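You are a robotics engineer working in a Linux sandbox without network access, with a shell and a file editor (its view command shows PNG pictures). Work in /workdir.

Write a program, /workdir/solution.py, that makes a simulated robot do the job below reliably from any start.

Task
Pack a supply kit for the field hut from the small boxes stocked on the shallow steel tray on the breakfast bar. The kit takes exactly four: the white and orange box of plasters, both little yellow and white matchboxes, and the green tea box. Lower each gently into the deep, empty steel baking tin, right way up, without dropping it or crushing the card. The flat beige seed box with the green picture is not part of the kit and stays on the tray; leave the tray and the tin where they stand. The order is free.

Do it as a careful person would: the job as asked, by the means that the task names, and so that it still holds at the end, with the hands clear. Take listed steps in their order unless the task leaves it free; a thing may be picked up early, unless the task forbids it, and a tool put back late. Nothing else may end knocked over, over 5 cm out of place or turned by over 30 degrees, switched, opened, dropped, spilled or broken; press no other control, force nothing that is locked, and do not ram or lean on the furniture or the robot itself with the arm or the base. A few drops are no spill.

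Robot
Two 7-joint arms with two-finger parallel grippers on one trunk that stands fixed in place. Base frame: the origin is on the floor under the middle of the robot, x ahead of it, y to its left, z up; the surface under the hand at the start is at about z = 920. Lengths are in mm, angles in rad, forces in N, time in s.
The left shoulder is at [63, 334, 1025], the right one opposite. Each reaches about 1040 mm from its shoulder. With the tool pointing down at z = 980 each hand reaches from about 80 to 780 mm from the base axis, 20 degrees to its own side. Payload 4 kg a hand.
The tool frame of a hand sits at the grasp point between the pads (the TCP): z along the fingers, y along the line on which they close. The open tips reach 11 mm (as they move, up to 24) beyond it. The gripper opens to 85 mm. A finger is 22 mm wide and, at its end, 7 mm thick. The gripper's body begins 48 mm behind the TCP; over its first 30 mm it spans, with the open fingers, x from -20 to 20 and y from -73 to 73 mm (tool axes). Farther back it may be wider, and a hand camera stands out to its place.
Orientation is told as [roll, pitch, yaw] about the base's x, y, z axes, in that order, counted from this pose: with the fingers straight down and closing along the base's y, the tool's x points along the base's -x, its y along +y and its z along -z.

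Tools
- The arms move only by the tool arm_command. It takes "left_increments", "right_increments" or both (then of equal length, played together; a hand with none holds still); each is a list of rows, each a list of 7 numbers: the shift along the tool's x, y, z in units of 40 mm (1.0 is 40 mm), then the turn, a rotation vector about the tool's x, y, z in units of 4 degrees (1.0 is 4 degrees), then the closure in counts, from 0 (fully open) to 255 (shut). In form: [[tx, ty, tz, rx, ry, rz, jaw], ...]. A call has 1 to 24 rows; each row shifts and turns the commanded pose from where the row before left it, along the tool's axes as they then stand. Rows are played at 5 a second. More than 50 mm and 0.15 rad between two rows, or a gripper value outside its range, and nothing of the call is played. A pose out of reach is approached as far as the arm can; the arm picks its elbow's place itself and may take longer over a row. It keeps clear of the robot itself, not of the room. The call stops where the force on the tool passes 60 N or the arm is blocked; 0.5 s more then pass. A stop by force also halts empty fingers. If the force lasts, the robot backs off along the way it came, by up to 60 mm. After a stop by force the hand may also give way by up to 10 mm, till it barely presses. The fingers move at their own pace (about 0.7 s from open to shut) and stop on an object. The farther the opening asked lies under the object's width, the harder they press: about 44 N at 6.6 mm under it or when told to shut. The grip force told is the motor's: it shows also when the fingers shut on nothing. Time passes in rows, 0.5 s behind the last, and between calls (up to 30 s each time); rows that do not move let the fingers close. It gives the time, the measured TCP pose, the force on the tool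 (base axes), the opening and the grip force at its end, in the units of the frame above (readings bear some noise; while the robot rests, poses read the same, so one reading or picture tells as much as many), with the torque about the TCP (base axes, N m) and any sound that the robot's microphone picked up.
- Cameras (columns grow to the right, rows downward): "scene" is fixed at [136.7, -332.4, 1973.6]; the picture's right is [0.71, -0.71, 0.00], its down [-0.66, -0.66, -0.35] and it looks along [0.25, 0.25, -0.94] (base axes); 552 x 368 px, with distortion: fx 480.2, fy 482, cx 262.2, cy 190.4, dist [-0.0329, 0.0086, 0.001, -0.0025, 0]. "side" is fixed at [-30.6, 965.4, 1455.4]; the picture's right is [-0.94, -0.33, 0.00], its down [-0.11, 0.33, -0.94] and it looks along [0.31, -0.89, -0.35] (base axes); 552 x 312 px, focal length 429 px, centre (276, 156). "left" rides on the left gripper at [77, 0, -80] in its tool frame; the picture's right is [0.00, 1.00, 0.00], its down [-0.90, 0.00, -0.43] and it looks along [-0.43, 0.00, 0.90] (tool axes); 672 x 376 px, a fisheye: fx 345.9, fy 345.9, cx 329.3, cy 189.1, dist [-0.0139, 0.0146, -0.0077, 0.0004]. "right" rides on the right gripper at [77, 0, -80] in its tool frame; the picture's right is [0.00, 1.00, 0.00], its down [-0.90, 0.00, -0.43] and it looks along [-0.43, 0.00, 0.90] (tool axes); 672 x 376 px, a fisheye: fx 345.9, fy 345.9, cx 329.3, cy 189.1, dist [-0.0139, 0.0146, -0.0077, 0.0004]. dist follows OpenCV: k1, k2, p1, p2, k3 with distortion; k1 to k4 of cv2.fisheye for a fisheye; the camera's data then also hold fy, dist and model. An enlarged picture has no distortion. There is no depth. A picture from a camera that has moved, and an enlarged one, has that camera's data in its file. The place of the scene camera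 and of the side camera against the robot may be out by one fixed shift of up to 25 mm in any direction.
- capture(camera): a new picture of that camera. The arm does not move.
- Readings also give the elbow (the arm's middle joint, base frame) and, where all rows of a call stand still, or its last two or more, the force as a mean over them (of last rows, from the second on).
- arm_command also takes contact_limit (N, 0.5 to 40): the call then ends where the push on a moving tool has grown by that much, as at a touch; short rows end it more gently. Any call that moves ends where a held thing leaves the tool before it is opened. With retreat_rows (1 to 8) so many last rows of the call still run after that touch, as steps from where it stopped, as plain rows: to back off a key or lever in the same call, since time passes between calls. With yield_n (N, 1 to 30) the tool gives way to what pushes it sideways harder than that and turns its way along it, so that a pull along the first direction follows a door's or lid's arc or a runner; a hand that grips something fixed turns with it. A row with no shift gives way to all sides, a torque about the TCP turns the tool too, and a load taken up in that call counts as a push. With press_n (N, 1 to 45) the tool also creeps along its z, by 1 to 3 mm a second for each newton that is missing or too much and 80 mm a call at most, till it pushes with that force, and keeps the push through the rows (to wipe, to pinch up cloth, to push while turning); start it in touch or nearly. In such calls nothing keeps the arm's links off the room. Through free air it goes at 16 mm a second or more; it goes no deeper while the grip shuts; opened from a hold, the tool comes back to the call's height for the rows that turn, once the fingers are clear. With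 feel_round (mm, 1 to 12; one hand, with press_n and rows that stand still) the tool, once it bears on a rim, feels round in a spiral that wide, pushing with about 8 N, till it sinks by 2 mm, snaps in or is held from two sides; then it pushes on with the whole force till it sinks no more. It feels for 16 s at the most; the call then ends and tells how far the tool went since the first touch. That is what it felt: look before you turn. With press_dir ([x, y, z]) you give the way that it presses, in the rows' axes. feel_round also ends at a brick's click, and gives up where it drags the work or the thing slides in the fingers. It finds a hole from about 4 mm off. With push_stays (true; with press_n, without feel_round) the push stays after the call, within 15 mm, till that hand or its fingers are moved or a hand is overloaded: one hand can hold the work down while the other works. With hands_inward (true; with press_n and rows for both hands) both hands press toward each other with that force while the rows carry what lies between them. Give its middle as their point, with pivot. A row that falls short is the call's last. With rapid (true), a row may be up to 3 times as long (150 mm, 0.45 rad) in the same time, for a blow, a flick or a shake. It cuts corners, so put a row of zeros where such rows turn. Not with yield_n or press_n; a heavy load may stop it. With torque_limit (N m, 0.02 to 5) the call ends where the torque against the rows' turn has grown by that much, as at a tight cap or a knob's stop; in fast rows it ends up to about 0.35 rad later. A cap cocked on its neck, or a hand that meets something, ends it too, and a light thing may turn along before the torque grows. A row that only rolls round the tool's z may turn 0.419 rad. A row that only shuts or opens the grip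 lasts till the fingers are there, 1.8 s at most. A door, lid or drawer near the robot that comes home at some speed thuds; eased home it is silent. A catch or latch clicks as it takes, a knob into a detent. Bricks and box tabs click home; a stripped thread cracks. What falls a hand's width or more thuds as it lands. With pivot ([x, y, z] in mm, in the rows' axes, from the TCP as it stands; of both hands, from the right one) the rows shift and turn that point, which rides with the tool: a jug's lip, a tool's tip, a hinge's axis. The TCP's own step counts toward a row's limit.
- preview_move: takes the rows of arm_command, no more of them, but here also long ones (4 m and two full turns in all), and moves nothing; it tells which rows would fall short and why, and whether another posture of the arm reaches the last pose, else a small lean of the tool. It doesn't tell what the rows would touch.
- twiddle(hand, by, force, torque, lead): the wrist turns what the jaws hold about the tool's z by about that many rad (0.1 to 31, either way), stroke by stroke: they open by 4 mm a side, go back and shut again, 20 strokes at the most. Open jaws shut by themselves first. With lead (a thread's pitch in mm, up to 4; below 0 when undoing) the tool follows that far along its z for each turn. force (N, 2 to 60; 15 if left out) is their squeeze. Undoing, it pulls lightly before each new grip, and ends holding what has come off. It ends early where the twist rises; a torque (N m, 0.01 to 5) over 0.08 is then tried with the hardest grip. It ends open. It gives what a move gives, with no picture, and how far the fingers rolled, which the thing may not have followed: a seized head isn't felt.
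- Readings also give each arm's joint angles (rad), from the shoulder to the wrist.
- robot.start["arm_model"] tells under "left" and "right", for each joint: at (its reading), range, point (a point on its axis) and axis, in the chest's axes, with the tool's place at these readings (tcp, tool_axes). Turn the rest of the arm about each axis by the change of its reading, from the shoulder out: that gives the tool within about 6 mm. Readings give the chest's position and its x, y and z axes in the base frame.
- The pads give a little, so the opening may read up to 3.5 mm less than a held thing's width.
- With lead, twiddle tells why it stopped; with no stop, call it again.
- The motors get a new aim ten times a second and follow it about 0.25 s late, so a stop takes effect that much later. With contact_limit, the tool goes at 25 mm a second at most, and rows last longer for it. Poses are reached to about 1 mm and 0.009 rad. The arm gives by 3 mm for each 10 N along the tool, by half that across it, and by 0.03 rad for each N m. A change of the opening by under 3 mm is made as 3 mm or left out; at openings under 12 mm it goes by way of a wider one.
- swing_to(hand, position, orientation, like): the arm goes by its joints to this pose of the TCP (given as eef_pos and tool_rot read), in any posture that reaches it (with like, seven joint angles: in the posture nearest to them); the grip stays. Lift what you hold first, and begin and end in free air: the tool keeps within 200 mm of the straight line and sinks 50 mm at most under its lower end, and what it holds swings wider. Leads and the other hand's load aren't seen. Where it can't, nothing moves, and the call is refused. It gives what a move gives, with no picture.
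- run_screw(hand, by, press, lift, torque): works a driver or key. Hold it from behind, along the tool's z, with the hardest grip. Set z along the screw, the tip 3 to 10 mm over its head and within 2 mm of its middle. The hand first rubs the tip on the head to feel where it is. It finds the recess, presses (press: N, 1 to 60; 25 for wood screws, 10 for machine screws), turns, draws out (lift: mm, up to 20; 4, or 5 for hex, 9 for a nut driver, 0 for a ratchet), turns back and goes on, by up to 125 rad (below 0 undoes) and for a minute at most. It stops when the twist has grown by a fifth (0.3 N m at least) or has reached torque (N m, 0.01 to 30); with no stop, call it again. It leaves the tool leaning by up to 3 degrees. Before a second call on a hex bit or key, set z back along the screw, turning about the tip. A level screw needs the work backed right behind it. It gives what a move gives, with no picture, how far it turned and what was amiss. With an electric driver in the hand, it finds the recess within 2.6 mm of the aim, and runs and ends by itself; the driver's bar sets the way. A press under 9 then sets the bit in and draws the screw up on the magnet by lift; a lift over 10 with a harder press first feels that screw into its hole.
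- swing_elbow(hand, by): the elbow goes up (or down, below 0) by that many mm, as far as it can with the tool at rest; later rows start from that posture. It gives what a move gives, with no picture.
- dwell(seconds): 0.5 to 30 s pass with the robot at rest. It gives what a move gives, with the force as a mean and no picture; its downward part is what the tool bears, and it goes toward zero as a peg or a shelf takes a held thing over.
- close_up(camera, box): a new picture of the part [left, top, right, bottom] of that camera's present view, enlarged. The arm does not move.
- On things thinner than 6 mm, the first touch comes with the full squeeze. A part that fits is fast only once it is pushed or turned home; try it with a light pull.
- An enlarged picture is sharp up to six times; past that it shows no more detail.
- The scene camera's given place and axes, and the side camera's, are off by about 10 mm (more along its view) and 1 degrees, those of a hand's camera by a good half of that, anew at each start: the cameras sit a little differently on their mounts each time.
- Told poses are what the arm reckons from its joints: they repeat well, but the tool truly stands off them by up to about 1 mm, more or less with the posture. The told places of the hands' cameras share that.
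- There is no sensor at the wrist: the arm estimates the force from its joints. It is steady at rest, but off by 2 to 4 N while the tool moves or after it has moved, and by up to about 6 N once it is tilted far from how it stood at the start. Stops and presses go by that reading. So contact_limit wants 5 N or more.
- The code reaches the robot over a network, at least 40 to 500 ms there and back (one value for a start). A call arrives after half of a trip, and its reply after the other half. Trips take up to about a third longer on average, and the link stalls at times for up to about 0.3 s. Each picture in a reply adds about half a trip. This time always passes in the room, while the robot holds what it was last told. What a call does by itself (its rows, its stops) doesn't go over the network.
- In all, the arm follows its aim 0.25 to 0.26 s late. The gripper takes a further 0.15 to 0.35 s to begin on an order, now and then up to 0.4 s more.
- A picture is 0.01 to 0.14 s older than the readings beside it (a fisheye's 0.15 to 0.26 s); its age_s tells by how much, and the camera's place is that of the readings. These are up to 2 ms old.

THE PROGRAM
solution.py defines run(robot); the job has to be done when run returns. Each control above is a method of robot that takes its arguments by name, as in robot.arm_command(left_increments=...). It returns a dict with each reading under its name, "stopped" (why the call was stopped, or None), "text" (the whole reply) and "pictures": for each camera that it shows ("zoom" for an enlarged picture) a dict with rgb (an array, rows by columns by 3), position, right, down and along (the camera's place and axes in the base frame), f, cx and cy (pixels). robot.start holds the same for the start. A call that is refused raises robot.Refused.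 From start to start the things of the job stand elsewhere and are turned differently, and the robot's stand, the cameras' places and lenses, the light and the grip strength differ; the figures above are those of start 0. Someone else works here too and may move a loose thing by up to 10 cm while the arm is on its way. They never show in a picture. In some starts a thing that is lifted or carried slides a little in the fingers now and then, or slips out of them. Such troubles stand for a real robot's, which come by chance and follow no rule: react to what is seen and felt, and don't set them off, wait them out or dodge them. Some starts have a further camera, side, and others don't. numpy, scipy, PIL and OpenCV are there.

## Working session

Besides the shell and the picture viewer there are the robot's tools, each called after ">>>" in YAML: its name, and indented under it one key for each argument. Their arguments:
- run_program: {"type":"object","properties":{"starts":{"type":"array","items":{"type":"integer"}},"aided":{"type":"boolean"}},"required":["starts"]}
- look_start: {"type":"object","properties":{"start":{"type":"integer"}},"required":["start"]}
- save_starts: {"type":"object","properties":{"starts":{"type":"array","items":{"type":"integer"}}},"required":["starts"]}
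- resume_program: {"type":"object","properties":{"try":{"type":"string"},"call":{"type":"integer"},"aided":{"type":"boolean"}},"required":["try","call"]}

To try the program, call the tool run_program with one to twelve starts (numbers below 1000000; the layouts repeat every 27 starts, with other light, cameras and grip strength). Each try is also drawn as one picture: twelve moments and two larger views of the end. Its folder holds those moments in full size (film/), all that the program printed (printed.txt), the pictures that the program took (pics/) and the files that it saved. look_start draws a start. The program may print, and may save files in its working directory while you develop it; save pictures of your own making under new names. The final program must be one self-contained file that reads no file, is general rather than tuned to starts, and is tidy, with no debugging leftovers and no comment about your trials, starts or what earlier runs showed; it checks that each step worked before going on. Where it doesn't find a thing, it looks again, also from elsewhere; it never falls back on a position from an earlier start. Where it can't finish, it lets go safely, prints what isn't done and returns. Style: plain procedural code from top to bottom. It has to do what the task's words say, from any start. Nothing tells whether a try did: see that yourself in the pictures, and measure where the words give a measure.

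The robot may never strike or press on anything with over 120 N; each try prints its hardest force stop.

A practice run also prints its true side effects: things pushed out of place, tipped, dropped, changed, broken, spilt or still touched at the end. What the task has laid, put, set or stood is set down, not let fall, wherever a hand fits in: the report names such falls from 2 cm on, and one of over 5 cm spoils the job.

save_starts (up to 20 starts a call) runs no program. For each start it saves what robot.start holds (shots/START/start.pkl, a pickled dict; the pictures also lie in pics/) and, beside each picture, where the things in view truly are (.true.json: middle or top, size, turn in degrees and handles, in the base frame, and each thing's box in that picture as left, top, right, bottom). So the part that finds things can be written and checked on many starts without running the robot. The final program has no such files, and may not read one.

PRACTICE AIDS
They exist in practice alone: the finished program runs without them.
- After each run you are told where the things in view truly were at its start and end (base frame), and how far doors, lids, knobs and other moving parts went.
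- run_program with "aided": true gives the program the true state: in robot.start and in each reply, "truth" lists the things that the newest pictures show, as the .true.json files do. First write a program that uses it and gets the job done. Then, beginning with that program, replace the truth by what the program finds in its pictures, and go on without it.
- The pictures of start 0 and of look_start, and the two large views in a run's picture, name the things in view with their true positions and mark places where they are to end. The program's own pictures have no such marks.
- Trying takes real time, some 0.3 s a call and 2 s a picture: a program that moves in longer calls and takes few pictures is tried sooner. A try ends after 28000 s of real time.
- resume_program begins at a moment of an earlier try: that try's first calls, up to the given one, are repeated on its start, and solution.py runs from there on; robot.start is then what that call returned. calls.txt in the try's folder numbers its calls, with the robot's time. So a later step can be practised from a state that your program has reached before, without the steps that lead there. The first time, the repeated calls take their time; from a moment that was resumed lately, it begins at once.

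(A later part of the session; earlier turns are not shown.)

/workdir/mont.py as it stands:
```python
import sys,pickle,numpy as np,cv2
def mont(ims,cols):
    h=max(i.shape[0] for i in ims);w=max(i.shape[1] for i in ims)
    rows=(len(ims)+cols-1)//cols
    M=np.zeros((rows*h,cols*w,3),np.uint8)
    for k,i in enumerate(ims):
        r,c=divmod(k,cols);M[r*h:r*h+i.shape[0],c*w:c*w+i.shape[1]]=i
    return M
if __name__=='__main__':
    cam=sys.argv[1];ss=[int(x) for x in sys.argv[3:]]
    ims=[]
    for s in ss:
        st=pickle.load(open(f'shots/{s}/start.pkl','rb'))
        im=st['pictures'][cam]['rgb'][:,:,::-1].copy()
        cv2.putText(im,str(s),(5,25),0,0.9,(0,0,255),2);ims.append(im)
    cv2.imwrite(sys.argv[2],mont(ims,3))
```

View /workdir/runs/003_start0/film.png

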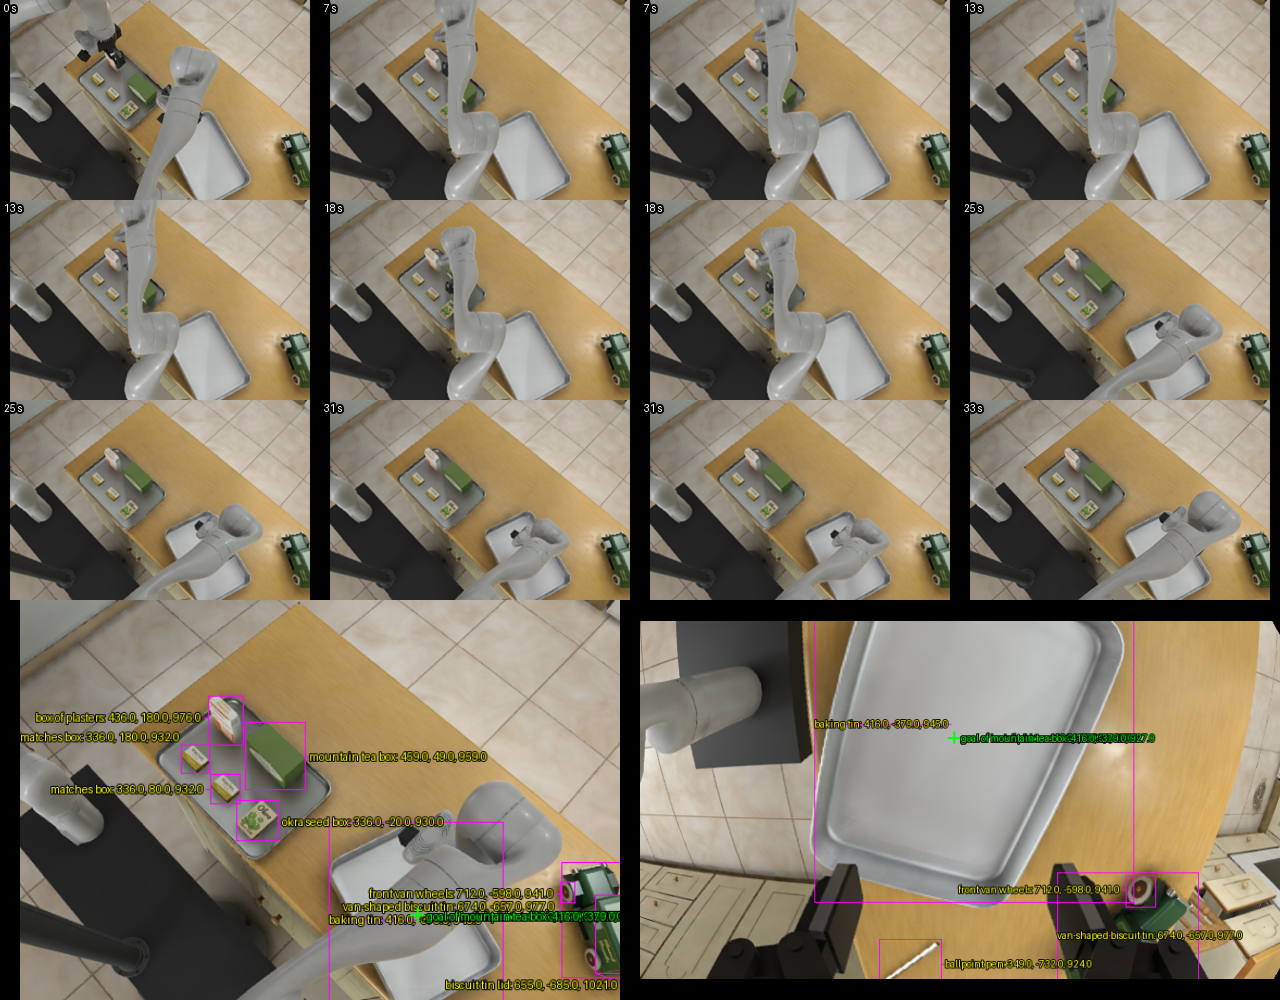

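```bash
cd /workdir; grep -E "^(grip|swing)" runs/003_start0/printed.txt | cut -c1-130; python3 - <<'E'
import cv2
from mont import mont
d='runs/003_start0/pics/'
cv2.imwrite('v/a.png',mont([cv2.imread(d+n) for n in ['006_right.png','007_zoom.png','008_zoom.png','009_zoom.png']],2))
E
ls runs/003_start0/film
```

```text
swing t=5.7 3.2 None [299.3, 590.4, 1200.3] [0.001, 0.002, 1.565] [-0.6, 0.7, 0.7] 85.2 0.0 [-0.271, 0.115, 0.668, 1.262, -0.073, 
grip 30 t=1.8 8.8 None [435.8, -0.1, 1149.0] [0.0, -0.002, -1.571] [1.2, 0.9, -0.2] 75.1 0.1 [0.442, 0.532, -0.602, 0.894, 0.3, 1.
grip 75 t=1.7 10.1 None [435.8, -0.1, 1149.0] [0.0, -0.002, -1.571] [1.2, 0.9, -0.2] 60.4 0.0 [0.442, 0.532, -0.602, 0.894, 0.3, 1
grip 147 t=1.8 11.3 None [435.8, -0.1, 1149.0] [0.0, -0.002, -1.571] [1.2, 0.9, -0.2] 36.4 0.1 [0.442, 0.532, -0.602, 0.894, 0.3, 
grip 177 t=1.8 12.6 None [435.8, -0.1, 1149.0] [0.0, -0.002, -1.571] [1.3, 0.9, -0.2] 26.4 0.0 [0.442, 0.532, -0.602, 0.894, 0.3, 
grip 0 t=2.7 14.0 None [435.8, -0.1, 1149.0] [0.0, -0.002, -1.571] [1.3, 0.9, -0.2] 84.8 0.1 [0.442, 0.532, -0.602, 0.894, 0.3, 1.
grip 60 t=3.9 19.3 None [437.0, 1.3, 1009.2] [0.016, 0.002, -1.572] [0.5, -0.3, 7.4] 65.5 2.3 [0.382, 0.546, -0.585, 1.333, 0.311,
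grip 81 t=3.2 20.5 None [437.8, 1.4, 1010.6] [0.021, 0.005, -1.571] [1.8, -0.2, 9.7] 58.3 2.8 [0.38, 0.543, -0.586, 1.335, 0.312, 
grip 30 t=1.7 31.1 None [415.6, -380.0, 965.3] [0.0, 0.002, -1.571] [0.4, -0.4, -0.9] 75.6 0.0 [-0.473, 0.241, -0.401, 1.885, 0.10
00_0s.png
01_7s.png
02_7s.png
03_13s.png
04_13s.png
05_18s.png
06_18s.png
07_25s.png
08_25s.png
09_31s.png
10_31s.png
11_33s.png
```

View /workdir/v/a.png

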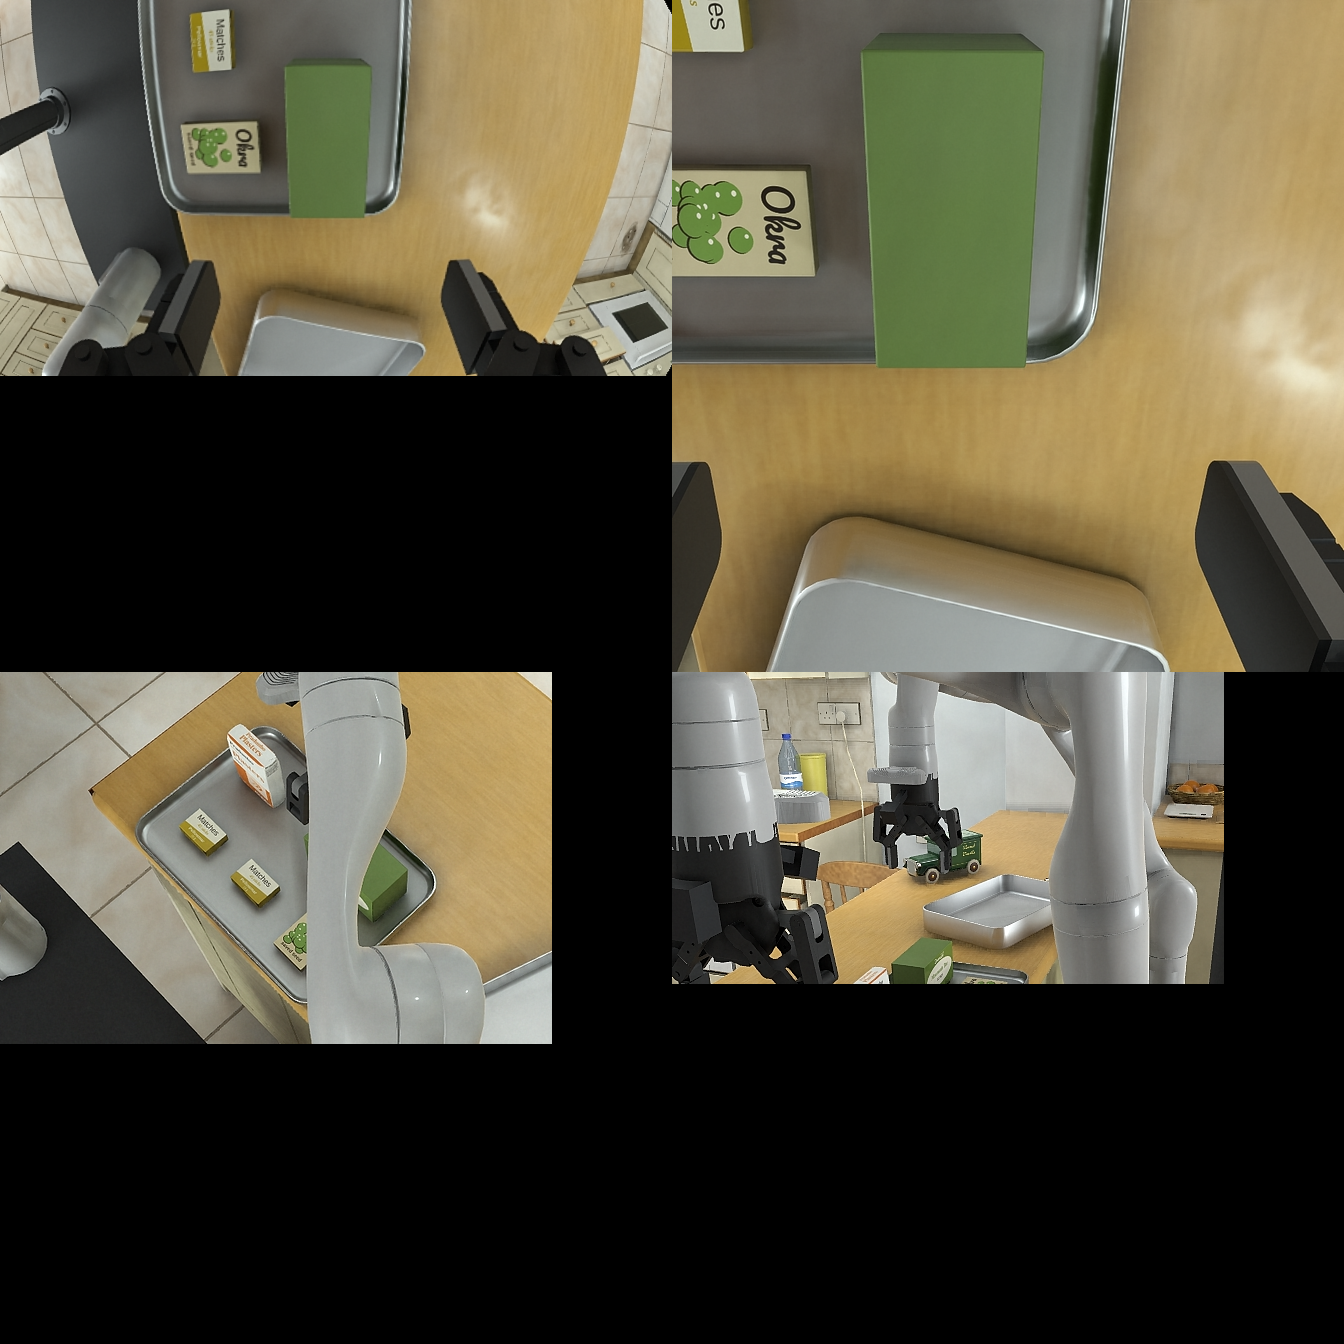

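```bash
cd /workdir; mkdir -p src; cat > src/a_head.py <<'E'
"""Pack the plasters, the tea and both matchboxes from the tray into the baking tin.

Lengths are in mm, angles in rad, forces in N, places in the base frame.
A tool pose is [x, y, z, yaw, lean]: yaw is the heading of the hand camera's side of
the tool, and lean tips the fingers toward that side, so the jaws always close level.
A thing is a dict: kind, x, y, yaw, foot (the height it rests on) and rest (the quarter
turns that take it from right way up to the way it lies).
"""
import cv2
import numpy as np
from scipy.optimize import least_squares
from scipy.spatial.transform import Rotation

BAR_Z = 920.0
PAN_FLOOR_Z = BAR_Z + 4.0
PAN_CORNER = 25.0
PAN_WALL = 12.0
SIZES = {"plasters": (72, 26, 105), "tea": (120, 60, 70), "matches": (53, 36, 16),
         "seed": (50, 75, 12), "tray": (340, 240, 20), "tin": (320, 220, 50)}
PANS = ("tray", "tin")
KIT = ("plasters", "tea", "matches", "matches")

SIDE = {"left": 1.0, "right": -1.0}
UPPER_ARM, FOREARM, WRIST_TO_TCP = 421.0, 314.0, 310.0
FULL_OPENING = 85.2
SQUEEZE = 2.0
CLUTTER_Z = BAR_Z + 130.0
UP = np.array([0.0, 0.0, 1.0, 0.0, 0.0])


E
cat > src/b_geom.py <<'E'
# ---------------------------------------------------------------- geometry

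def wrap(angle):
    return (angle + np.pi) % (2 * np.pi) - np.pi


def turn_z(yaw):
    """Rotation matrices about the vertical, for one angle or an array of them."""
    c, s, zero = np.cos(yaw), np.sin(yaw), np.zeros(np.shape(yaw))
    rows = [[c, -s, zero], [s, c, zero], [zero, zero, zero + 1]]
    return np.moveaxis(np.array(rows), (0, 1), (-2, -1))


def tool_axes(pose):
    """The tool's x, y and z as the columns of a matrix, for one pose or many."""
    cy, sy = np.cos(pose[..., 3]), np.sin(pose[..., 3])
    cl, sl = np.cos(pose[..., 4]), np.sin(pose[..., 4])
    rows = [[cl * cy, sy, sl * cy], [cl * sy, -cy, sl * sy], [sl, 0 * cy, -cl]]
    return np.moveaxis(np.array(rows), (0, 1), (-2, -1))


def from_tool(pose, points):
    """Base-frame places of points that ride with the tool."""
    return points @ np.swapaxes(tool_axes(pose), -1, -2) + pose[..., None, :3]


def make_thing(kind, x, y, yaw, foot, rest=None):
    return {"kind": kind, "x": x, "y": y, "yaw": yaw, "foot": foot,
            "rest": np.eye(3) if rest is None else rest}


def extent(thing):
    """Length, width and height of a thing as it lies."""
    return np.abs(thing["rest"]) @ SIZES[thing["kind"]]


def middle(thing):
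    return np.array([thing["x"], thing["y"], thing["foot"] + extent(thing)[2] / 2])


def upright(thing):
    return thing["rest"][2, 2] > 0.5


def apart(a, b):
    return np.hypot(a["x"] - b["x"], a["y"] - b["y"])


def outline_distance(thing, points):
    """Level distance of points from a thing's outline, negative inside it."""
    radius = PAN_CORNER if thing["kind"] in PANS else 0.0
    half = extent(thing) / 2 - radius
    dx, dy = points[..., 0] - thing["x"], points[..., 1] - thing["y"]
    c, s = np.cos(thing["yaw"]), np.sin(thing["yaw"])
    u, v = np.abs(c * dx + s * dy) - half[0], np.abs(c * dy - s * dx) - half[1]
    return np.hypot(np.maximum(u, 0), np.maximum(v, 0)) + np.minimum(np.maximum(u, v), 0) - radius


def clearance(points, things):
    """Least gap between each set of points and the boxes and pan walls among things."""
    least = np.full(points.shape[:-2], 1000.0)
    for thing in things:
        level = outline_distance(thing, points)
        if thing["kind"] in PANS:
            level = np.abs(level + PAN_WALL / 2) - PAN_WALL / 2
        above = points[..., 2] - thing["foot"] - extent(thing)[2]
        gap = np.where((level > 0) & (above > 0), np.hypot(level, above), np.maximum(level, above))
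        least = np.minimum(least, gap.min(axis=-1))
    return least


def inside(pan, thing):
    return outline_distance(pan, middle(thing)) < 0


def lattice(xs, ys, zs):
    return np.stack(np.meshgrid(xs, ys, zs, indexing="ij"), axis=-1).reshape(-1, 3)


def spread(low, high, step):
    return np.linspace(low, high, int(np.ceil((high - low) / step)) + 1)


def box_points(thing):
    """Base-frame points all over the surface of a box."""
    half = extent(thing) / 2
    points = lattice(spread(-half[0], half[0], 20), spread(-half[1], half[1], 20),
                     spread(-half[2], half[2], 35))
    points = points[(np.abs(points) > half - 0.1).sum(axis=1) >= 2]
    return points @ turn_z(thing["yaw"]).T + middle(thing)


def tip_reach(opening):
    """How far the fingertips stand beyond the TCP; their linkage swings them out as they close."""
    return np.sqrt(57.15 ** 2 - (opening / 2 - 5) ** 2) - 32.5


def gripper_points(opening):
    """Tool-frame points over the fingers, the gripper's body, its cameras and the wrist."""
    tip, pad = tip_reach(opening), opening / 2
    parts = []
    for half, thick, z in ((11, 8, tip), (11, 12, tip - 15), (11, 17, tip - 30), (14, 31, tip - 43)):
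        ys = spread(pad, pad + thick, 16)
        parts.append(lattice([-half, half], np.r_[-ys, ys], [z]))
    for half_x, half_y, z in ((20, min(73, pad + 45), -48), (20, 73, -63), (30, 73, -80),
                              (38, 45, -95), (40, 40, -120), (46, 40, -145), (48, 40, -175),
                              (48, 40, -210), (48, 40, -250), (55, 60, -310)):
        parts.append(lattice([-half_x, half_x], spread(-half_y, half_y, 22), [z]))
    parts.append(lattice([0], spread(-pad - 30, pad + 30, 22), [-48]))
    parts.append(lattice([55, 78, 100], [-22, 0, 22], [-70, -105]))
    parts.append(lattice([75, 100], [-48, -16, 16, 48], [-145]))
    return np.concatenate(parts)


def shoulder(hand):
    return np.array([60.0, 330.0 * SIDE[hand], 1025.0])


def heading(hand, pose):
    """Direction from the shoulder to the tool, seen from above."""
    return np.arctan2(pose[..., 1] - shoulder(hand)[1], pose[..., 0] - shoulder(hand)[0])


def in_reach(hand, pose):
    """Whether the arm takes these poses with its elbow up and its joints off their stops."""
    axes = tool_axes(pose)
    arm = pose[..., :3] - WRIST_TO_TCP * axes[..., 2] - shoulder(hand)
    length = np.linalg.norm(arm, axis=-1)
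    cosine = (FOREARM ** 2 + length ** 2 - UPPER_ARM ** 2) / (2 * FOREARM * length)
    slope = np.arcsin(arm[..., 2] / length) - np.arccos(np.clip(cosine, -1, 1))
    out = np.arctan2(arm[..., 1], arm[..., 0])
    forearm = np.stack([np.cos(slope) * np.cos(out), np.cos(slope) * np.sin(out), np.sin(slope)], -1)
    along = np.einsum("...i,...ij->...j", forearm, axes)
    bend = np.degrees(np.arccos(np.clip(along[..., 2], -1, 1)))
    roll = np.degrees(np.arctan2(along[..., 1], along[..., 0]))
    return ((length > 310) & (length < 722) & (np.hypot(arm[..., 0], arm[..., 1]) > 200)
            & (arm[..., 0] > 120) & (bend > 18) & (bend < 112) & (np.abs(roll) < 150))


def between(hand, start, end, shares):
    """Poses along the way from start to end; the wrist never turns through its dead zone."""
    start, end = start.copy(), end.copy()
    for pose in (start, end):
        pose[3] = heading(hand, pose) + wrap(pose[3] - heading(hand, pose))
    return start + np.outer(shares, end - start)


def at_height(pose, z):
    return pose + (z - pose[2]) * UP


def route(hand, start, end, points, things, margin):
    """Waypoints up, across and down that keep points clear of things, or None."""
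    shares = np.linspace(0, 1, 30)
    for z in max(start[2], end[2]) + np.arange(0, 200, 10):
        across = between(hand, at_height(start, z), at_height(end, z), shares)
        placed = from_tool(across, points)
        if placed[..., 2].min() > PAN_FLOOR_Z + margin and clearance(placed, things).min() > margin:
            return [across[0], across[-1], end] if in_reach(hand, across).all() else None
    return None


E
cat > src/d_plan.py <<'E'
# ---------------------------------------------------------------- planning

def shortfall(gap, wanted):
    """Cost of a gap that is tighter than wanted."""
    return 2.0 * np.clip(1 - gap / wanted, 0, None) ** 2


def exposure(points, tray, tin):
    """Cost of low gripper parts beyond the pans and the strip between them, where clutter may stand."""
    start, run = middle(tray)[:2], middle(tin)[:2] - middle(tray)[:2]
    share = np.clip((points[..., :2] - start) @ run / (run @ run), 0, 1)
    strip = np.linalg.norm(points[..., :2] - start - share[..., None] * run, axis=-1) - 120
    beyond = np.minimum(np.minimum(outline_distance(tray, points), outline_distance(tin, points)), strip)
    return np.clip(np.minimum(beyond, CLUTTER_Z - points[..., 2]), 0, None).max(axis=-1) / 15


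def grasp_pose(box, quarter, lean, shift):
    """Tool pose with the pads on the upper part of a box, shift of its length off the middle."""
    size = extent(box)
    length, width = size[quarter % 2], size[1 - quarter % 2]
    pose = np.array([box["x"], box["y"], box["foot"] + size[2], box["yaw"] + quarter * np.pi / 2, lean])
    depth = min(17.0, size[2] / 2)
    pose[:3] += shift * length * turn_z(pose[3])[:, 0] - (tip_reach(width) - depth) * tool_axes(pose)[:, 2]
    pose[2] -= depth
    lowest = from_tool(pose, gripper_points(width - SQUEEZE))[:, 2].min()
    return pose + max(0.0, box["foot"] + 2.5 - lowest) * UP, width


def hover_pose(box, pose):
    """The pose straight above a grasp with the fingertips clear over the box."""
    return pose + (box["foot"] + extent(box)[2] + 45 - pose[2]) * UP


def grasps(box, others, tray, tin):
    """All ways of taking a box that are in reach and touch nothing else, cheapest first."""
    found = []
    for quarter in range(4):
        if extent(box)[1 - quarter % 2] > FULL_OPENING - 11:
            continue
        for lean in np.radians([-15, 0, 15, 25, 35, 45, 55, 65, 75]):
            for shift in (0.0, -0.15, 0.15, -0.3, 0.3):
                pose, width = grasp_pose(box, quarter, lean, shift)
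                for slack in (24.0, 12.0):
                    opening = min(width + slack, FULL_OPENING)
                    points = from_tool(pose, np.r_[gripper_points(opening), gripper_points(width + 6)])
                    gap = clearance(points, others + [tray, tin])
                    if gap < 2 or clearance(points, [box]) < 2.9:
                        continue
                    cost = ((lean / 0.8) ** 2 + 0.5 * (lean < 0) + (shift / 0.25) ** 2 + width / 80
                            + shortfall(gap, 12) + shortfall(opening - width, 24) + exposure(points, tray, tin))
                    for hand in SIDE:
                        if in_reach(hand, np.array([pose, hover_pose(box, pose)])).all():
                            twist = wrap(pose[3] - heading(hand, pose))
                            found.append({"hand": hand, "pose": pose, "width": width, "opening": opening,
                                          "cost": cost + 0.3 * (twist / 2) ** 4})
    return sorted(found, key=lambda grasp: grasp["cost"])


def places(box, grasp, pan, others, tray, tin):
    """Tool poses that stand a held box on the floor of a pan, with the box's middles and costs."""
    hand, pose = grasp["hand"], grasp["pose"]
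    held = (box_points(box) - pose[:3]) @ tool_axes(pose)
    centre = (middle(box) - pose[:3]) @ tool_axes(pose)
    half = extent(pan) / 2 - 30
    spots = lattice(spread(-half[0], half[0], 10), spread(-half[1], half[1], 10), np.radians(np.arange(0, 360, 15)))
    middles = spots[:, :2] @ turn_z(pan["yaw"])[:2, :2].T + middle(pan)[:2]
    poses = np.c_[middles, np.zeros(len(spots)), spots[:, 2] + pan["yaw"], np.full(len(spots), pose[4])]
    poses[:, 2] = PAN_FLOOR_Z + extent(box)[2] / 2
    poses[:, :3] -= tool_axes(poses) @ centre
    keep = in_reach(hand, poses) & in_reach(hand, poses + 60 * UP)
    spots, poses, middles = spots[keep], poses[keep], middles[keep]
    box_gap = clearance(from_tool(poses, held), others + [pan])
    keep = box_gap > 7
    spots, poses, middles, box_gap = spots[keep], poses[keep], middles[keep], box_gap[keep]
    points = from_tool(poses, gripper_points(min(grasp["width"] + 12, FULL_OPENING)))
    gap = clearance(points, others + [tray, tin])
    twist = wrap(poses[:, 3] - heading(hand, poses))
    cost = (shortfall(box_gap, 20) + shortfall(gap, 20) + exposure(points, tray, tin) + 0.3 * (twist / 2) ** 4
            + 0.3 * np.abs(np.sin(2 * spots[:, 2])) + 0.1 * np.abs(wrap(poses[:, 3] - pose[3])))
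    keep = gap > 6
    return poses[keep], middles[keep], cost[keep]


def plan_move(box, others, tray, tin, pan, goal):
    """The cheapest grasp of a box and place for it in a pan, near goal; None if there is none."""
    best = None
    for grasp in grasps(box, others, tray, tin):
        if best and grasp["cost"] >= best["cost"] - 0.3:
            break
        poses, middles, costs = places(box, grasp, pan, others, tray, tin)
        if not len(poses):
            continue
        distance = np.linalg.norm(middles - goal, axis=1)
        costs = costs + grasp["cost"] + distance / 300
        held = (box_points(box) - grasp["pose"][:3]) @ tool_axes(grasp["pose"])
        points = np.r_[gripper_points(grasp["width"]), held]
        for k in np.argsort(costs)[:5]:
            if best and costs[k] >= best["cost"]:
                break
            if route(grasp["hand"], grasp["pose"] + 30 * UP, poses[k] + 30 * UP, points, others + [tray, tin], 22):
                best = dict(grasp, cost=costs[k], place=poses[k], middle=middles[k])
                break
    return best


def far_corner(tin):
    """The corner of the tin farthest from the robot; filling it from there keeps the way in free."""
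    half = extent(tin) / 2 - 30
    corners = lattice([-half[0], half[0]], [-half[1], half[1]], [0]) @ turn_z(tin["yaw"]).T + middle(tin)
    return corners[np.argmax(corners[:, 0] - 0.5 * corners[:, 1]), :2]


E
cat > truthlib.py <<'E'
import json,glob,pickle,numpy as np
NAMES={'box of plasters':'plasters','mountain tea box':'tea','matches box':'matches','okra seed box':'seed','coffee tray':'tray','baking tin':'tin'}
def conv(tl):
    out=[]
    for t in tl:
        if t['name'] in NAMES:
            out.append(dict(kind=NAMES[t['name']],x=t['centre'][0],y=t['centre'][1],yaw=np.radians(t['yaw']),foot=t['foot_top_z'][0],rest=np.eye(3),tilt=t['tilt']))
    return out
def layout(s):
    th={}
    for f in glob.glob(f'/workdir/shots/{s}/pics/*.true.json'):
        for t in json.load(open(f))['things']: th[(t['name'],tuple(t['centre']))]=t
    o=conv(th.values())
    if not any(t['kind']=='tray' for t in o):
        p=[t for t in o if t['kind']=='plasters'][0]
        o.append(dict(kind='tray',x=p['x']-50,y=p['y']-100,yaw=-np.pi/2,foot=920.,rest=np.eye(3)))
    return o
def start(s): return pickle.load(open(f'/workdir/shots/{s}/start.pkl','rb'))
E
cat > tplan.py <<'E'
import time,sys
exec(''.join(open('src/'+f).read() for f in ['a_head.py','b_geom.py','d_plan.py']))
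from truthlib import *
for s in range(27):
    o=layout(s);tray=[t for t in o if t['kind']=='tray'][0];tin=[t for t in o if t['kind']=='tin'][0]
    boxes=[t for t in o if t['kind'] not in PANS];line=f'{s:2d} ';t0=time.time()
    for b in sorted([b for b in boxes if b['kind']!='seed'],key=lambda b:(KIT.index(b['kind']),b['y'])):
        p=plan_move(b,[x for x in boxes if x is not b],tray,tin,tin,far_corner(tin))
        if p is None: line+=f"| {b['kind'][:3]} NONE ";boxes.remove(b);continue
        line+=f"| {b['kind'][:3]} {p['hand'][0]} l{np.degrees(p['pose'][4]):3.0f} w{p['width']:.0f} c{p['cost']:.1f} "
        b['yaw']+=p['place'][3]-p['pose'][3];b['x'],b['y']=p['middle']
    print(line,'%.1fs'%(time.time()-t0))
E
python3 tplan.py
```

```text
 0 | pla r l 15 w26 c0.8 | tea r l  0 w60 c1.4 | mat r l  0 w36 c1.5 | mat r l  0 w53 c2.5  6.9s
 1 | pla r l 45 w26 c1.8 | tea l l 15 w60 c1.7 | mat r l 15 w53 c1.9 | mat l l 25 w36 c2.5  11.2s
 2 | pla l l 25 w72 c2.1 | tea l l 35 w60 c2.2 | mat l l 15 w36 c1.8 | mat l l 15 w36 c2.4  11.3s
 3 | pla l l 35 w26 c1.2 | tea r l 15 w60 c1.7 | mat l l  0 w36 c1.5 | mat r l 25 w36 c2.4  9.2s
 4 | pla r l 55 w26 c2.8 | tea r l 25 w60 c1.7 | mat r l 15 w53 c1.9 | mat r l 35 w36 c5.6  10.6s
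 5 | pla r l 45 w26 c1.8 | tea r l 15 w60 c1.5 | mat r l  0 w53 c1.5 | mat r l 15 w53 c3.1  7.0s
 6 | pla l l 35 w26 c1.3 | tea l l 25 w60 c1.7 | mat r l 25 w36 c1.7 | mat l l 15 w36 c2.4  6.0s
 7 | pla r l 65 w26 c3.0 | tea l l 25 w60 c2.1 | mat r l 25 w36 c1.6 | mat r l 35 w36 c3.3  10.0s
 8 | pla r l 35 w26 c1.3 | tea r l  0 w60 c1.4 | mat r l  0 w53 c1.2 | mat r l 15 w36 c1.8  4.8s
 9 | pla r l 35 w26 c1.6 | tea r l  0 w60 c1.4 | mat r l  0 w53 c1.6 | mat r l 15 w36 c2.0  5.5s
10 | pla r l 25 w26 c0.9 | tea r l  0 w60 c1.3 | mat r l  0 w53 c1.2 | mat r l  0 w53 c1.6  4.1s
11 | pla r l 65 w72 c4.1 | tea l l 75 w60 c9.7 | mat r l 15 w53 c1.5 | mat r l 45 w36 c3.2  9.3s
12 | pla r l 65 w72 c4.3 | tea r l 45 w60 c2.4 | mat r l 25 w36 c2.2 | mat l l 35 w36 c5.1  10.8s
13 | pla r l 35 w26 c1.2 | tea r l  0 w60 c1.4 | mat r l  0 w53 c1.5 | mat r l 15 w36 c2.4  6.9s
14 | pla r l 35 w26 c1.2 | tea r l  0 w60 c1.5 | mat r l  0 w36 c1.4 | mat r l 15 w36 c2.0  3.7s
15 | pla r l 35 w26 c1.2 | tea r l  0 w60 c1.4 | mat r l  0 w36 c1.5 | mat r l 25 w36 c2.4  7.1s
16 | pla l l 55 w26 c3.4 | tea l l 25 w60 c2.0 | mat r l 15 w53 c1.5 | mat r l 35 w36 c3.7  15.7s
17 | pla r l 45 w26 c1.8 | tea r l 15 w60 c1.7 | mat r l  0 w53 c1.5 | mat r l 15 w53 c3.2  9.1s
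18 | pla r l 25 w26 c0.8 | tea r l  0 w60 c1.3 | mat r l  0 w36 c1.5 | mat r l  0 w53 c2.5  6.7s
19 | pla r l 25 w26 c0.9 | tea r l  0 w60 c1.6 | mat r l  0 w36 c1.5 | mat r l  0 w53 c2.4  7.6s
20 | pla r l 35 w26 c1.2 | tea r l  0 w60 c1.6 | mat r l  0 w36 c1.5 | mat r l 25 w36 c2.4  8.0s
21 | pla r l 35 w72 c2.3 | tea r l 25 w60 c2.0 | mat r l 15 w36 c1.4 | mat r l 15 w36 c2.1  9.6s
22 | pla l l 65 w26 c4.9 | tea l l 25 w60 c1.9 | mat l l 15 w53 c1.9 | mat l l 35 w36 c2.7  9.9s
23 | pla r l 25 w26 c0.9 | tea r l  0 w60 c1.4 | mat r l  0 w53 c1.5 | mat r l  0 w53 c2.3  6.5s
24 | pla r l 55 w26 c2.5 | tea r l 25 w60 c1.8 | mat r l 15 w53 c1.6 | mat r l 25 w36 c2.2  5.4s
25 | pla l l 45 w26 c1.8 | tea l l 15 w60 c1.7 | mat r l 25 w36 c1.9 | mat r l 45 w36 c6.5  10.5s
26 | pla r l 35 w26 c1.6 | tea r l  0 w60 c1.4 | mat r l  0 w53 c1.6 | mat r l 15 w36 c2.0  7.2s
```

```bash
cd /workdir; cat > src/e_move.py <<'E'
# ---------------------------------------------------------------- moving

def reading(job, hand, name):
    return job["reply"][f"{hand}_{name}"]


def measured_axes(job, hand):
    return Rotation.from_euler("xyz", reading(job, hand, "tool_rot")).as_matrix() @ np.diag([-1.0, 1.0, -1.0])


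def measured_pose(job, hand):
    axes = measured_axes(job, hand)
    return np.array([*reading(job, hand, "eef_pos"), np.arctan2(axes[0, 1], -axes[1, 1]),
                     np.arctan2(axes[2, 0], -axes[2, 2])])


def jaw_counts(job, hand):
    return float(np.clip(3 * (FULL_OPENING - job["opening"][hand]), 0, 255))


def rows_through(job, hand, poses):
    """arm_command rows from where the tool stands through these poses."""
    place, axes = np.array(reading(job, hand, "eef_pos")), measured_axes(job, hand)
    rows = []
    for pose in poses:
        turn = Rotation.from_matrix(axes.T @ tool_axes(pose)).as_rotvec(degrees=True)
        rows.append([*((pose[:3] - place) @ axes / 40).tolist(), *(turn / 4).tolist(), jaw_counts(job, hand)])
        place, axes = pose[:3], tool_axes(pose)
    return rows


def play(job, hand, rows, **options):
    """Play rows; tells why they were stopped, or None."""
    for first in range(0, len(rows), 24):
        job["reply"] = job["robot"].arm_command(**{f"{hand}_increments": rows[first:first + 24]}, **options)
        if job["reply"]["stopped"]:
            return job["reply"]["stopped"]
    return None


def travel(job, hand, waypoints, step=40.0):
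    """Go through waypoints, easing in and out of each leg; tells whether the tool got there."""
    poses, last = [], measured_pose(job, hand)
    for waypoint in waypoints:
        change = np.diff(between(hand, last, waypoint, [0, 1]), axis=0)[0]
        length = max(np.linalg.norm(change[:3]), 320 * np.linalg.norm(change[3:]))
        if length > 1.5:
            speeds = np.minimum(1.0, 1.8 * np.sin(np.linspace(0, np.pi, int(length / step * 1.25) + 4)[1:-1]))
            poses.extend(between(hand, last, waypoint, np.cumsum(speeds) / speeds.sum()))
            last = waypoint
    if poses and play(job, hand, rows_through(job, hand, poses)):
        return False
    return np.linalg.norm(measured_pose(job, hand)[:3] - last[:3]) < 8


def feel_down(job, hand, target, step):
    """Lower the tool to target in steps; tells whether a touch ended the way."""
    start = measured_pose(job, hand)
    count = max(1, int(np.ceil(np.linalg.norm(target[:3] - start[:3]) / step)))
    poses = between(hand, start, target, np.arange(1, count + 1) / count)
    return play(job, hand, rows_through(job, hand, poses), contact_limit=5.0) is not None


def set_jaws(job, hand, opening):
    job["opening"][hand] = min(opening, FULL_OPENING)
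    play(job, hand, [[0.0] * 6 + [jaw_counts(job, hand)]])


def park_pose(hand):
    return np.array([260.0, 620.0 * SIDE[hand], 1200.0, 0.0, 0.0])


def unwind(job, hand):
    """Swing an empty hand to its parking place, with the elbow up and the wrist in mid range."""
    job["reply"] = job["robot"].swing_to(hand=hand, position=park_pose(hand)[:3].tolist(),
                                         orientation=[0.0, 0.0, np.pi], like=[-0.96, 0.1, 0.0, 1.3, 0.0, 1.75, 0.96])


E
cat > src/x_aided.py <<'E'
NAMES={'box of plasters':'plasters','mountain tea box':'tea','matches box':'matches','okra seed box':'seed','coffee tray':'tray','baking tin':'tin'}
def conv(tl):
    return [dict(make_thing(NAMES[t['name']],t['centre'][0],t['centre'][1],np.radians(t['yaw']),t['foot_top_z'][0]),tilt=t['tilt']) for t in tl if t['name'] in NAMES]
def see(job,cam):
    r=job['robot'].capture(camera=cam)
    new=conv(r['truth'])
    for k in set(t['kind'] for t in new):
        n=[t for t in new if t['kind']==k];o=[t for t in job['things'] if t['kind']==k]
        if k=='matches' and len(n)==1 and len(o)==2:
            n.append(max(o,key=lambda t:apart(t,n[0])))
        job['things']=[t for t in job['things'] if t['kind']!=k]+n
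def kind(job,k): return [t for t in job['things'] if t['kind']==k]
def go(job,hand,end,things=None):
    w=route(hand,measured_pose(job,hand),end,gripper_points(FULL_OPENING),job['things'] if things is None else things,20)
    if w is None: print('no route',measured_pose(job,hand),end);w=[end]
    return travel(job,hand,w)
def job_run(robot):
    job=dict(robot=robot,reply=robot.start,opening=dict(left=85.2,right=85.2),things=conv(robot.start['truth']))
    unwind(job,'left');unwind(job,'right');see(job,'scene')
    last=None
    for it in range(12):
        tray,tin=kind(job,'tray')[0],kind(job,'tin')[0]
        boxes=[t for t in job['things'] if t['kind'] not in PANS]
        todo=sorted([b for b in boxes if b['kind']!='seed' and not inside(tin,b)],key=lambda b:(KIT.index(b['kind']),b['y']))
        todo=[b for b in todo if b['tilt']<10]
        if not todo: break
        b=todo[0];others=[x for x in boxes if x is not b]
        p=plan_move(b,others,tray,tin,tin,far_corner(tin))
        if p is None: print('no plan');break
        hand=p['hand'];print('PLAN',b['kind'],hand,np.round(p['pose'],2),np.round(p['place'],2),p['width'],p['opening'],round(p['cost'],1))
        if last and last!=hand: go(job,last,park_pose(last))
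        last=hand
        job['opening'][hand]=FULL_OPENING
        hov=hover_pose(b,p['pose']);far=hov.copy();far[:3]-=90*tool_axes(hov)[:,2]
        go(job,hand,far);see(job,hand)
        if min(apart(b,t) for t in kind(job,b['kind']))>3: print('moved at far');continue
        job['opening'][hand]=p['opening']
        travel(job,hand,[hov]);see(job,hand)
        if min(apart(b,t) for t in kind(job,b['kind']))>3: print('moved at hover');travel(job,hand,[far]);continue
        touched=feel_down(job,hand,p['pose'],5);see(job,hand)
        print('down',touched,np.round(measured_pose(job,hand)-p['pose'],3))
        if min(apart(b,t) for t in kind(job,b['kind']))>3: print('moved at grasp');travel(job,hand,[hov,far]);continue
        set_jaws(job,hand,p['width']+3);set_jaws(job,hand,p['width']-SQUEEZE)
        held=(box_points(b)-p['pose'][:3])@tool_axes(p['pose'])
        w=route(hand,p['pose']+30*UP,p['place']+30*UP,np.r_[gripper_points(p['width']),held],others+[tray,tin],22)
        ok=travel(job,hand,w[:1],20);see(job,hand)
        ok=ok and travel(job,hand,w[1:],25);see(job,hand)
        if ok:
            touched=feel_down(job,hand,p['place']-8*UP,2)
            print('set',touched,np.round(measured_pose(job,hand)-p['place'],3))
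        else: print('LOST')
        set_jaws(job,hand,p['width']+12)
        here=measured_pose(job,hand);hov=at_height(here,max(here[2],PAN_FLOOR_Z+extent(b)[2]+45));far=hov.copy();far[:3]-=90*tool_axes(hov)[:,2]
        travel(job,hand,[hov,far]);see(job,hand);see(job,'scene')
    go(job,last,park_pose(last));see(job,'scene')
E
cat > src/z_dev.py <<'E'


import pickle, time, traceback
_main = job_run if 'job_run' in globals() else run
class _Spy:
    def __init__(s, robot):
        s.r = robot; s.start = robot.start; s.n = 0; s.seen = {}; s.last = robot.start; s.views = []; s.t0 = time.time()
        s.note(robot.start)
    def note(s, r):
        groups = {}
        for t in r.get('truth', []) or []:
            groups.setdefault(t['name'], []).append(t)
        for name, ts in groups.items():
            old = s.seen.setdefault(name, [])
            for t in ts:
                key = (tuple(t['centre']), t['yaw'], t['tilt'])
                if old and key not in old: print('      T', name[:8], t['centre'], t['yaw'], t['tilt'])
            s.seen[name] = (old + [(tuple(t['centre']), t['yaw'], t['tilt']) for t in ts])[-(4 if 'match' in name else 1):]
    def __getattr__(s, name):
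        def call(**k):
            r = getattr(s.r, name)(**k); s.n += 1
            if name in ('capture', 'close_up'):
                print(f'   #{s.n} {name} {k}')
                s.views.append(dict(n=s.n, cam=k['camera'], pic=list(r['pictures'].values())[0], truth=r.get('truth'),
                                    reply={a: b for a, b in s.last.items() if a.startswith(('left_', 'right_'))}))
            elif name != 'preview_move':
                s.last = r
                h = k.get('hand') or [a for a in k if a.endswith('increments')][0].split('_')[0]
                extra = {a: b for a, b in r.items() if not a.startswith(('left_', 'right_', 'chest', 'text', 'truth', 'pictures', 'clock', 'stopped', 'left joints', 'right joints'))}
                print(f"   #{s.n} {r['clock']} {h[0]} n={len(k.get(h + '_increments', []))} {r[h + '_eef_pos']} F{r[h + '_contact_force']} w{r[h + '_gripper_width']} g{r[h + '_grasp_force']} {(r['stopped'] or '')[:110]} {extra or ''}")
            s.note(r)
            return r
        return call
def run(robot):
    spy = _Spy(robot)
    try:
        _main(spy)
    except Exception:
        print(traceback.format_exc())
    print('real time %.0f' % (time.time() - spy.t0))
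    pickle.dump(spy.views, open('views.pkl', 'wb'))
E
cat src/a_head.py src/b_geom.py src/d_plan.py src/e_move.py src/x_aided.py src/z_dev.py > solution.py
```

```text
(no output)
```

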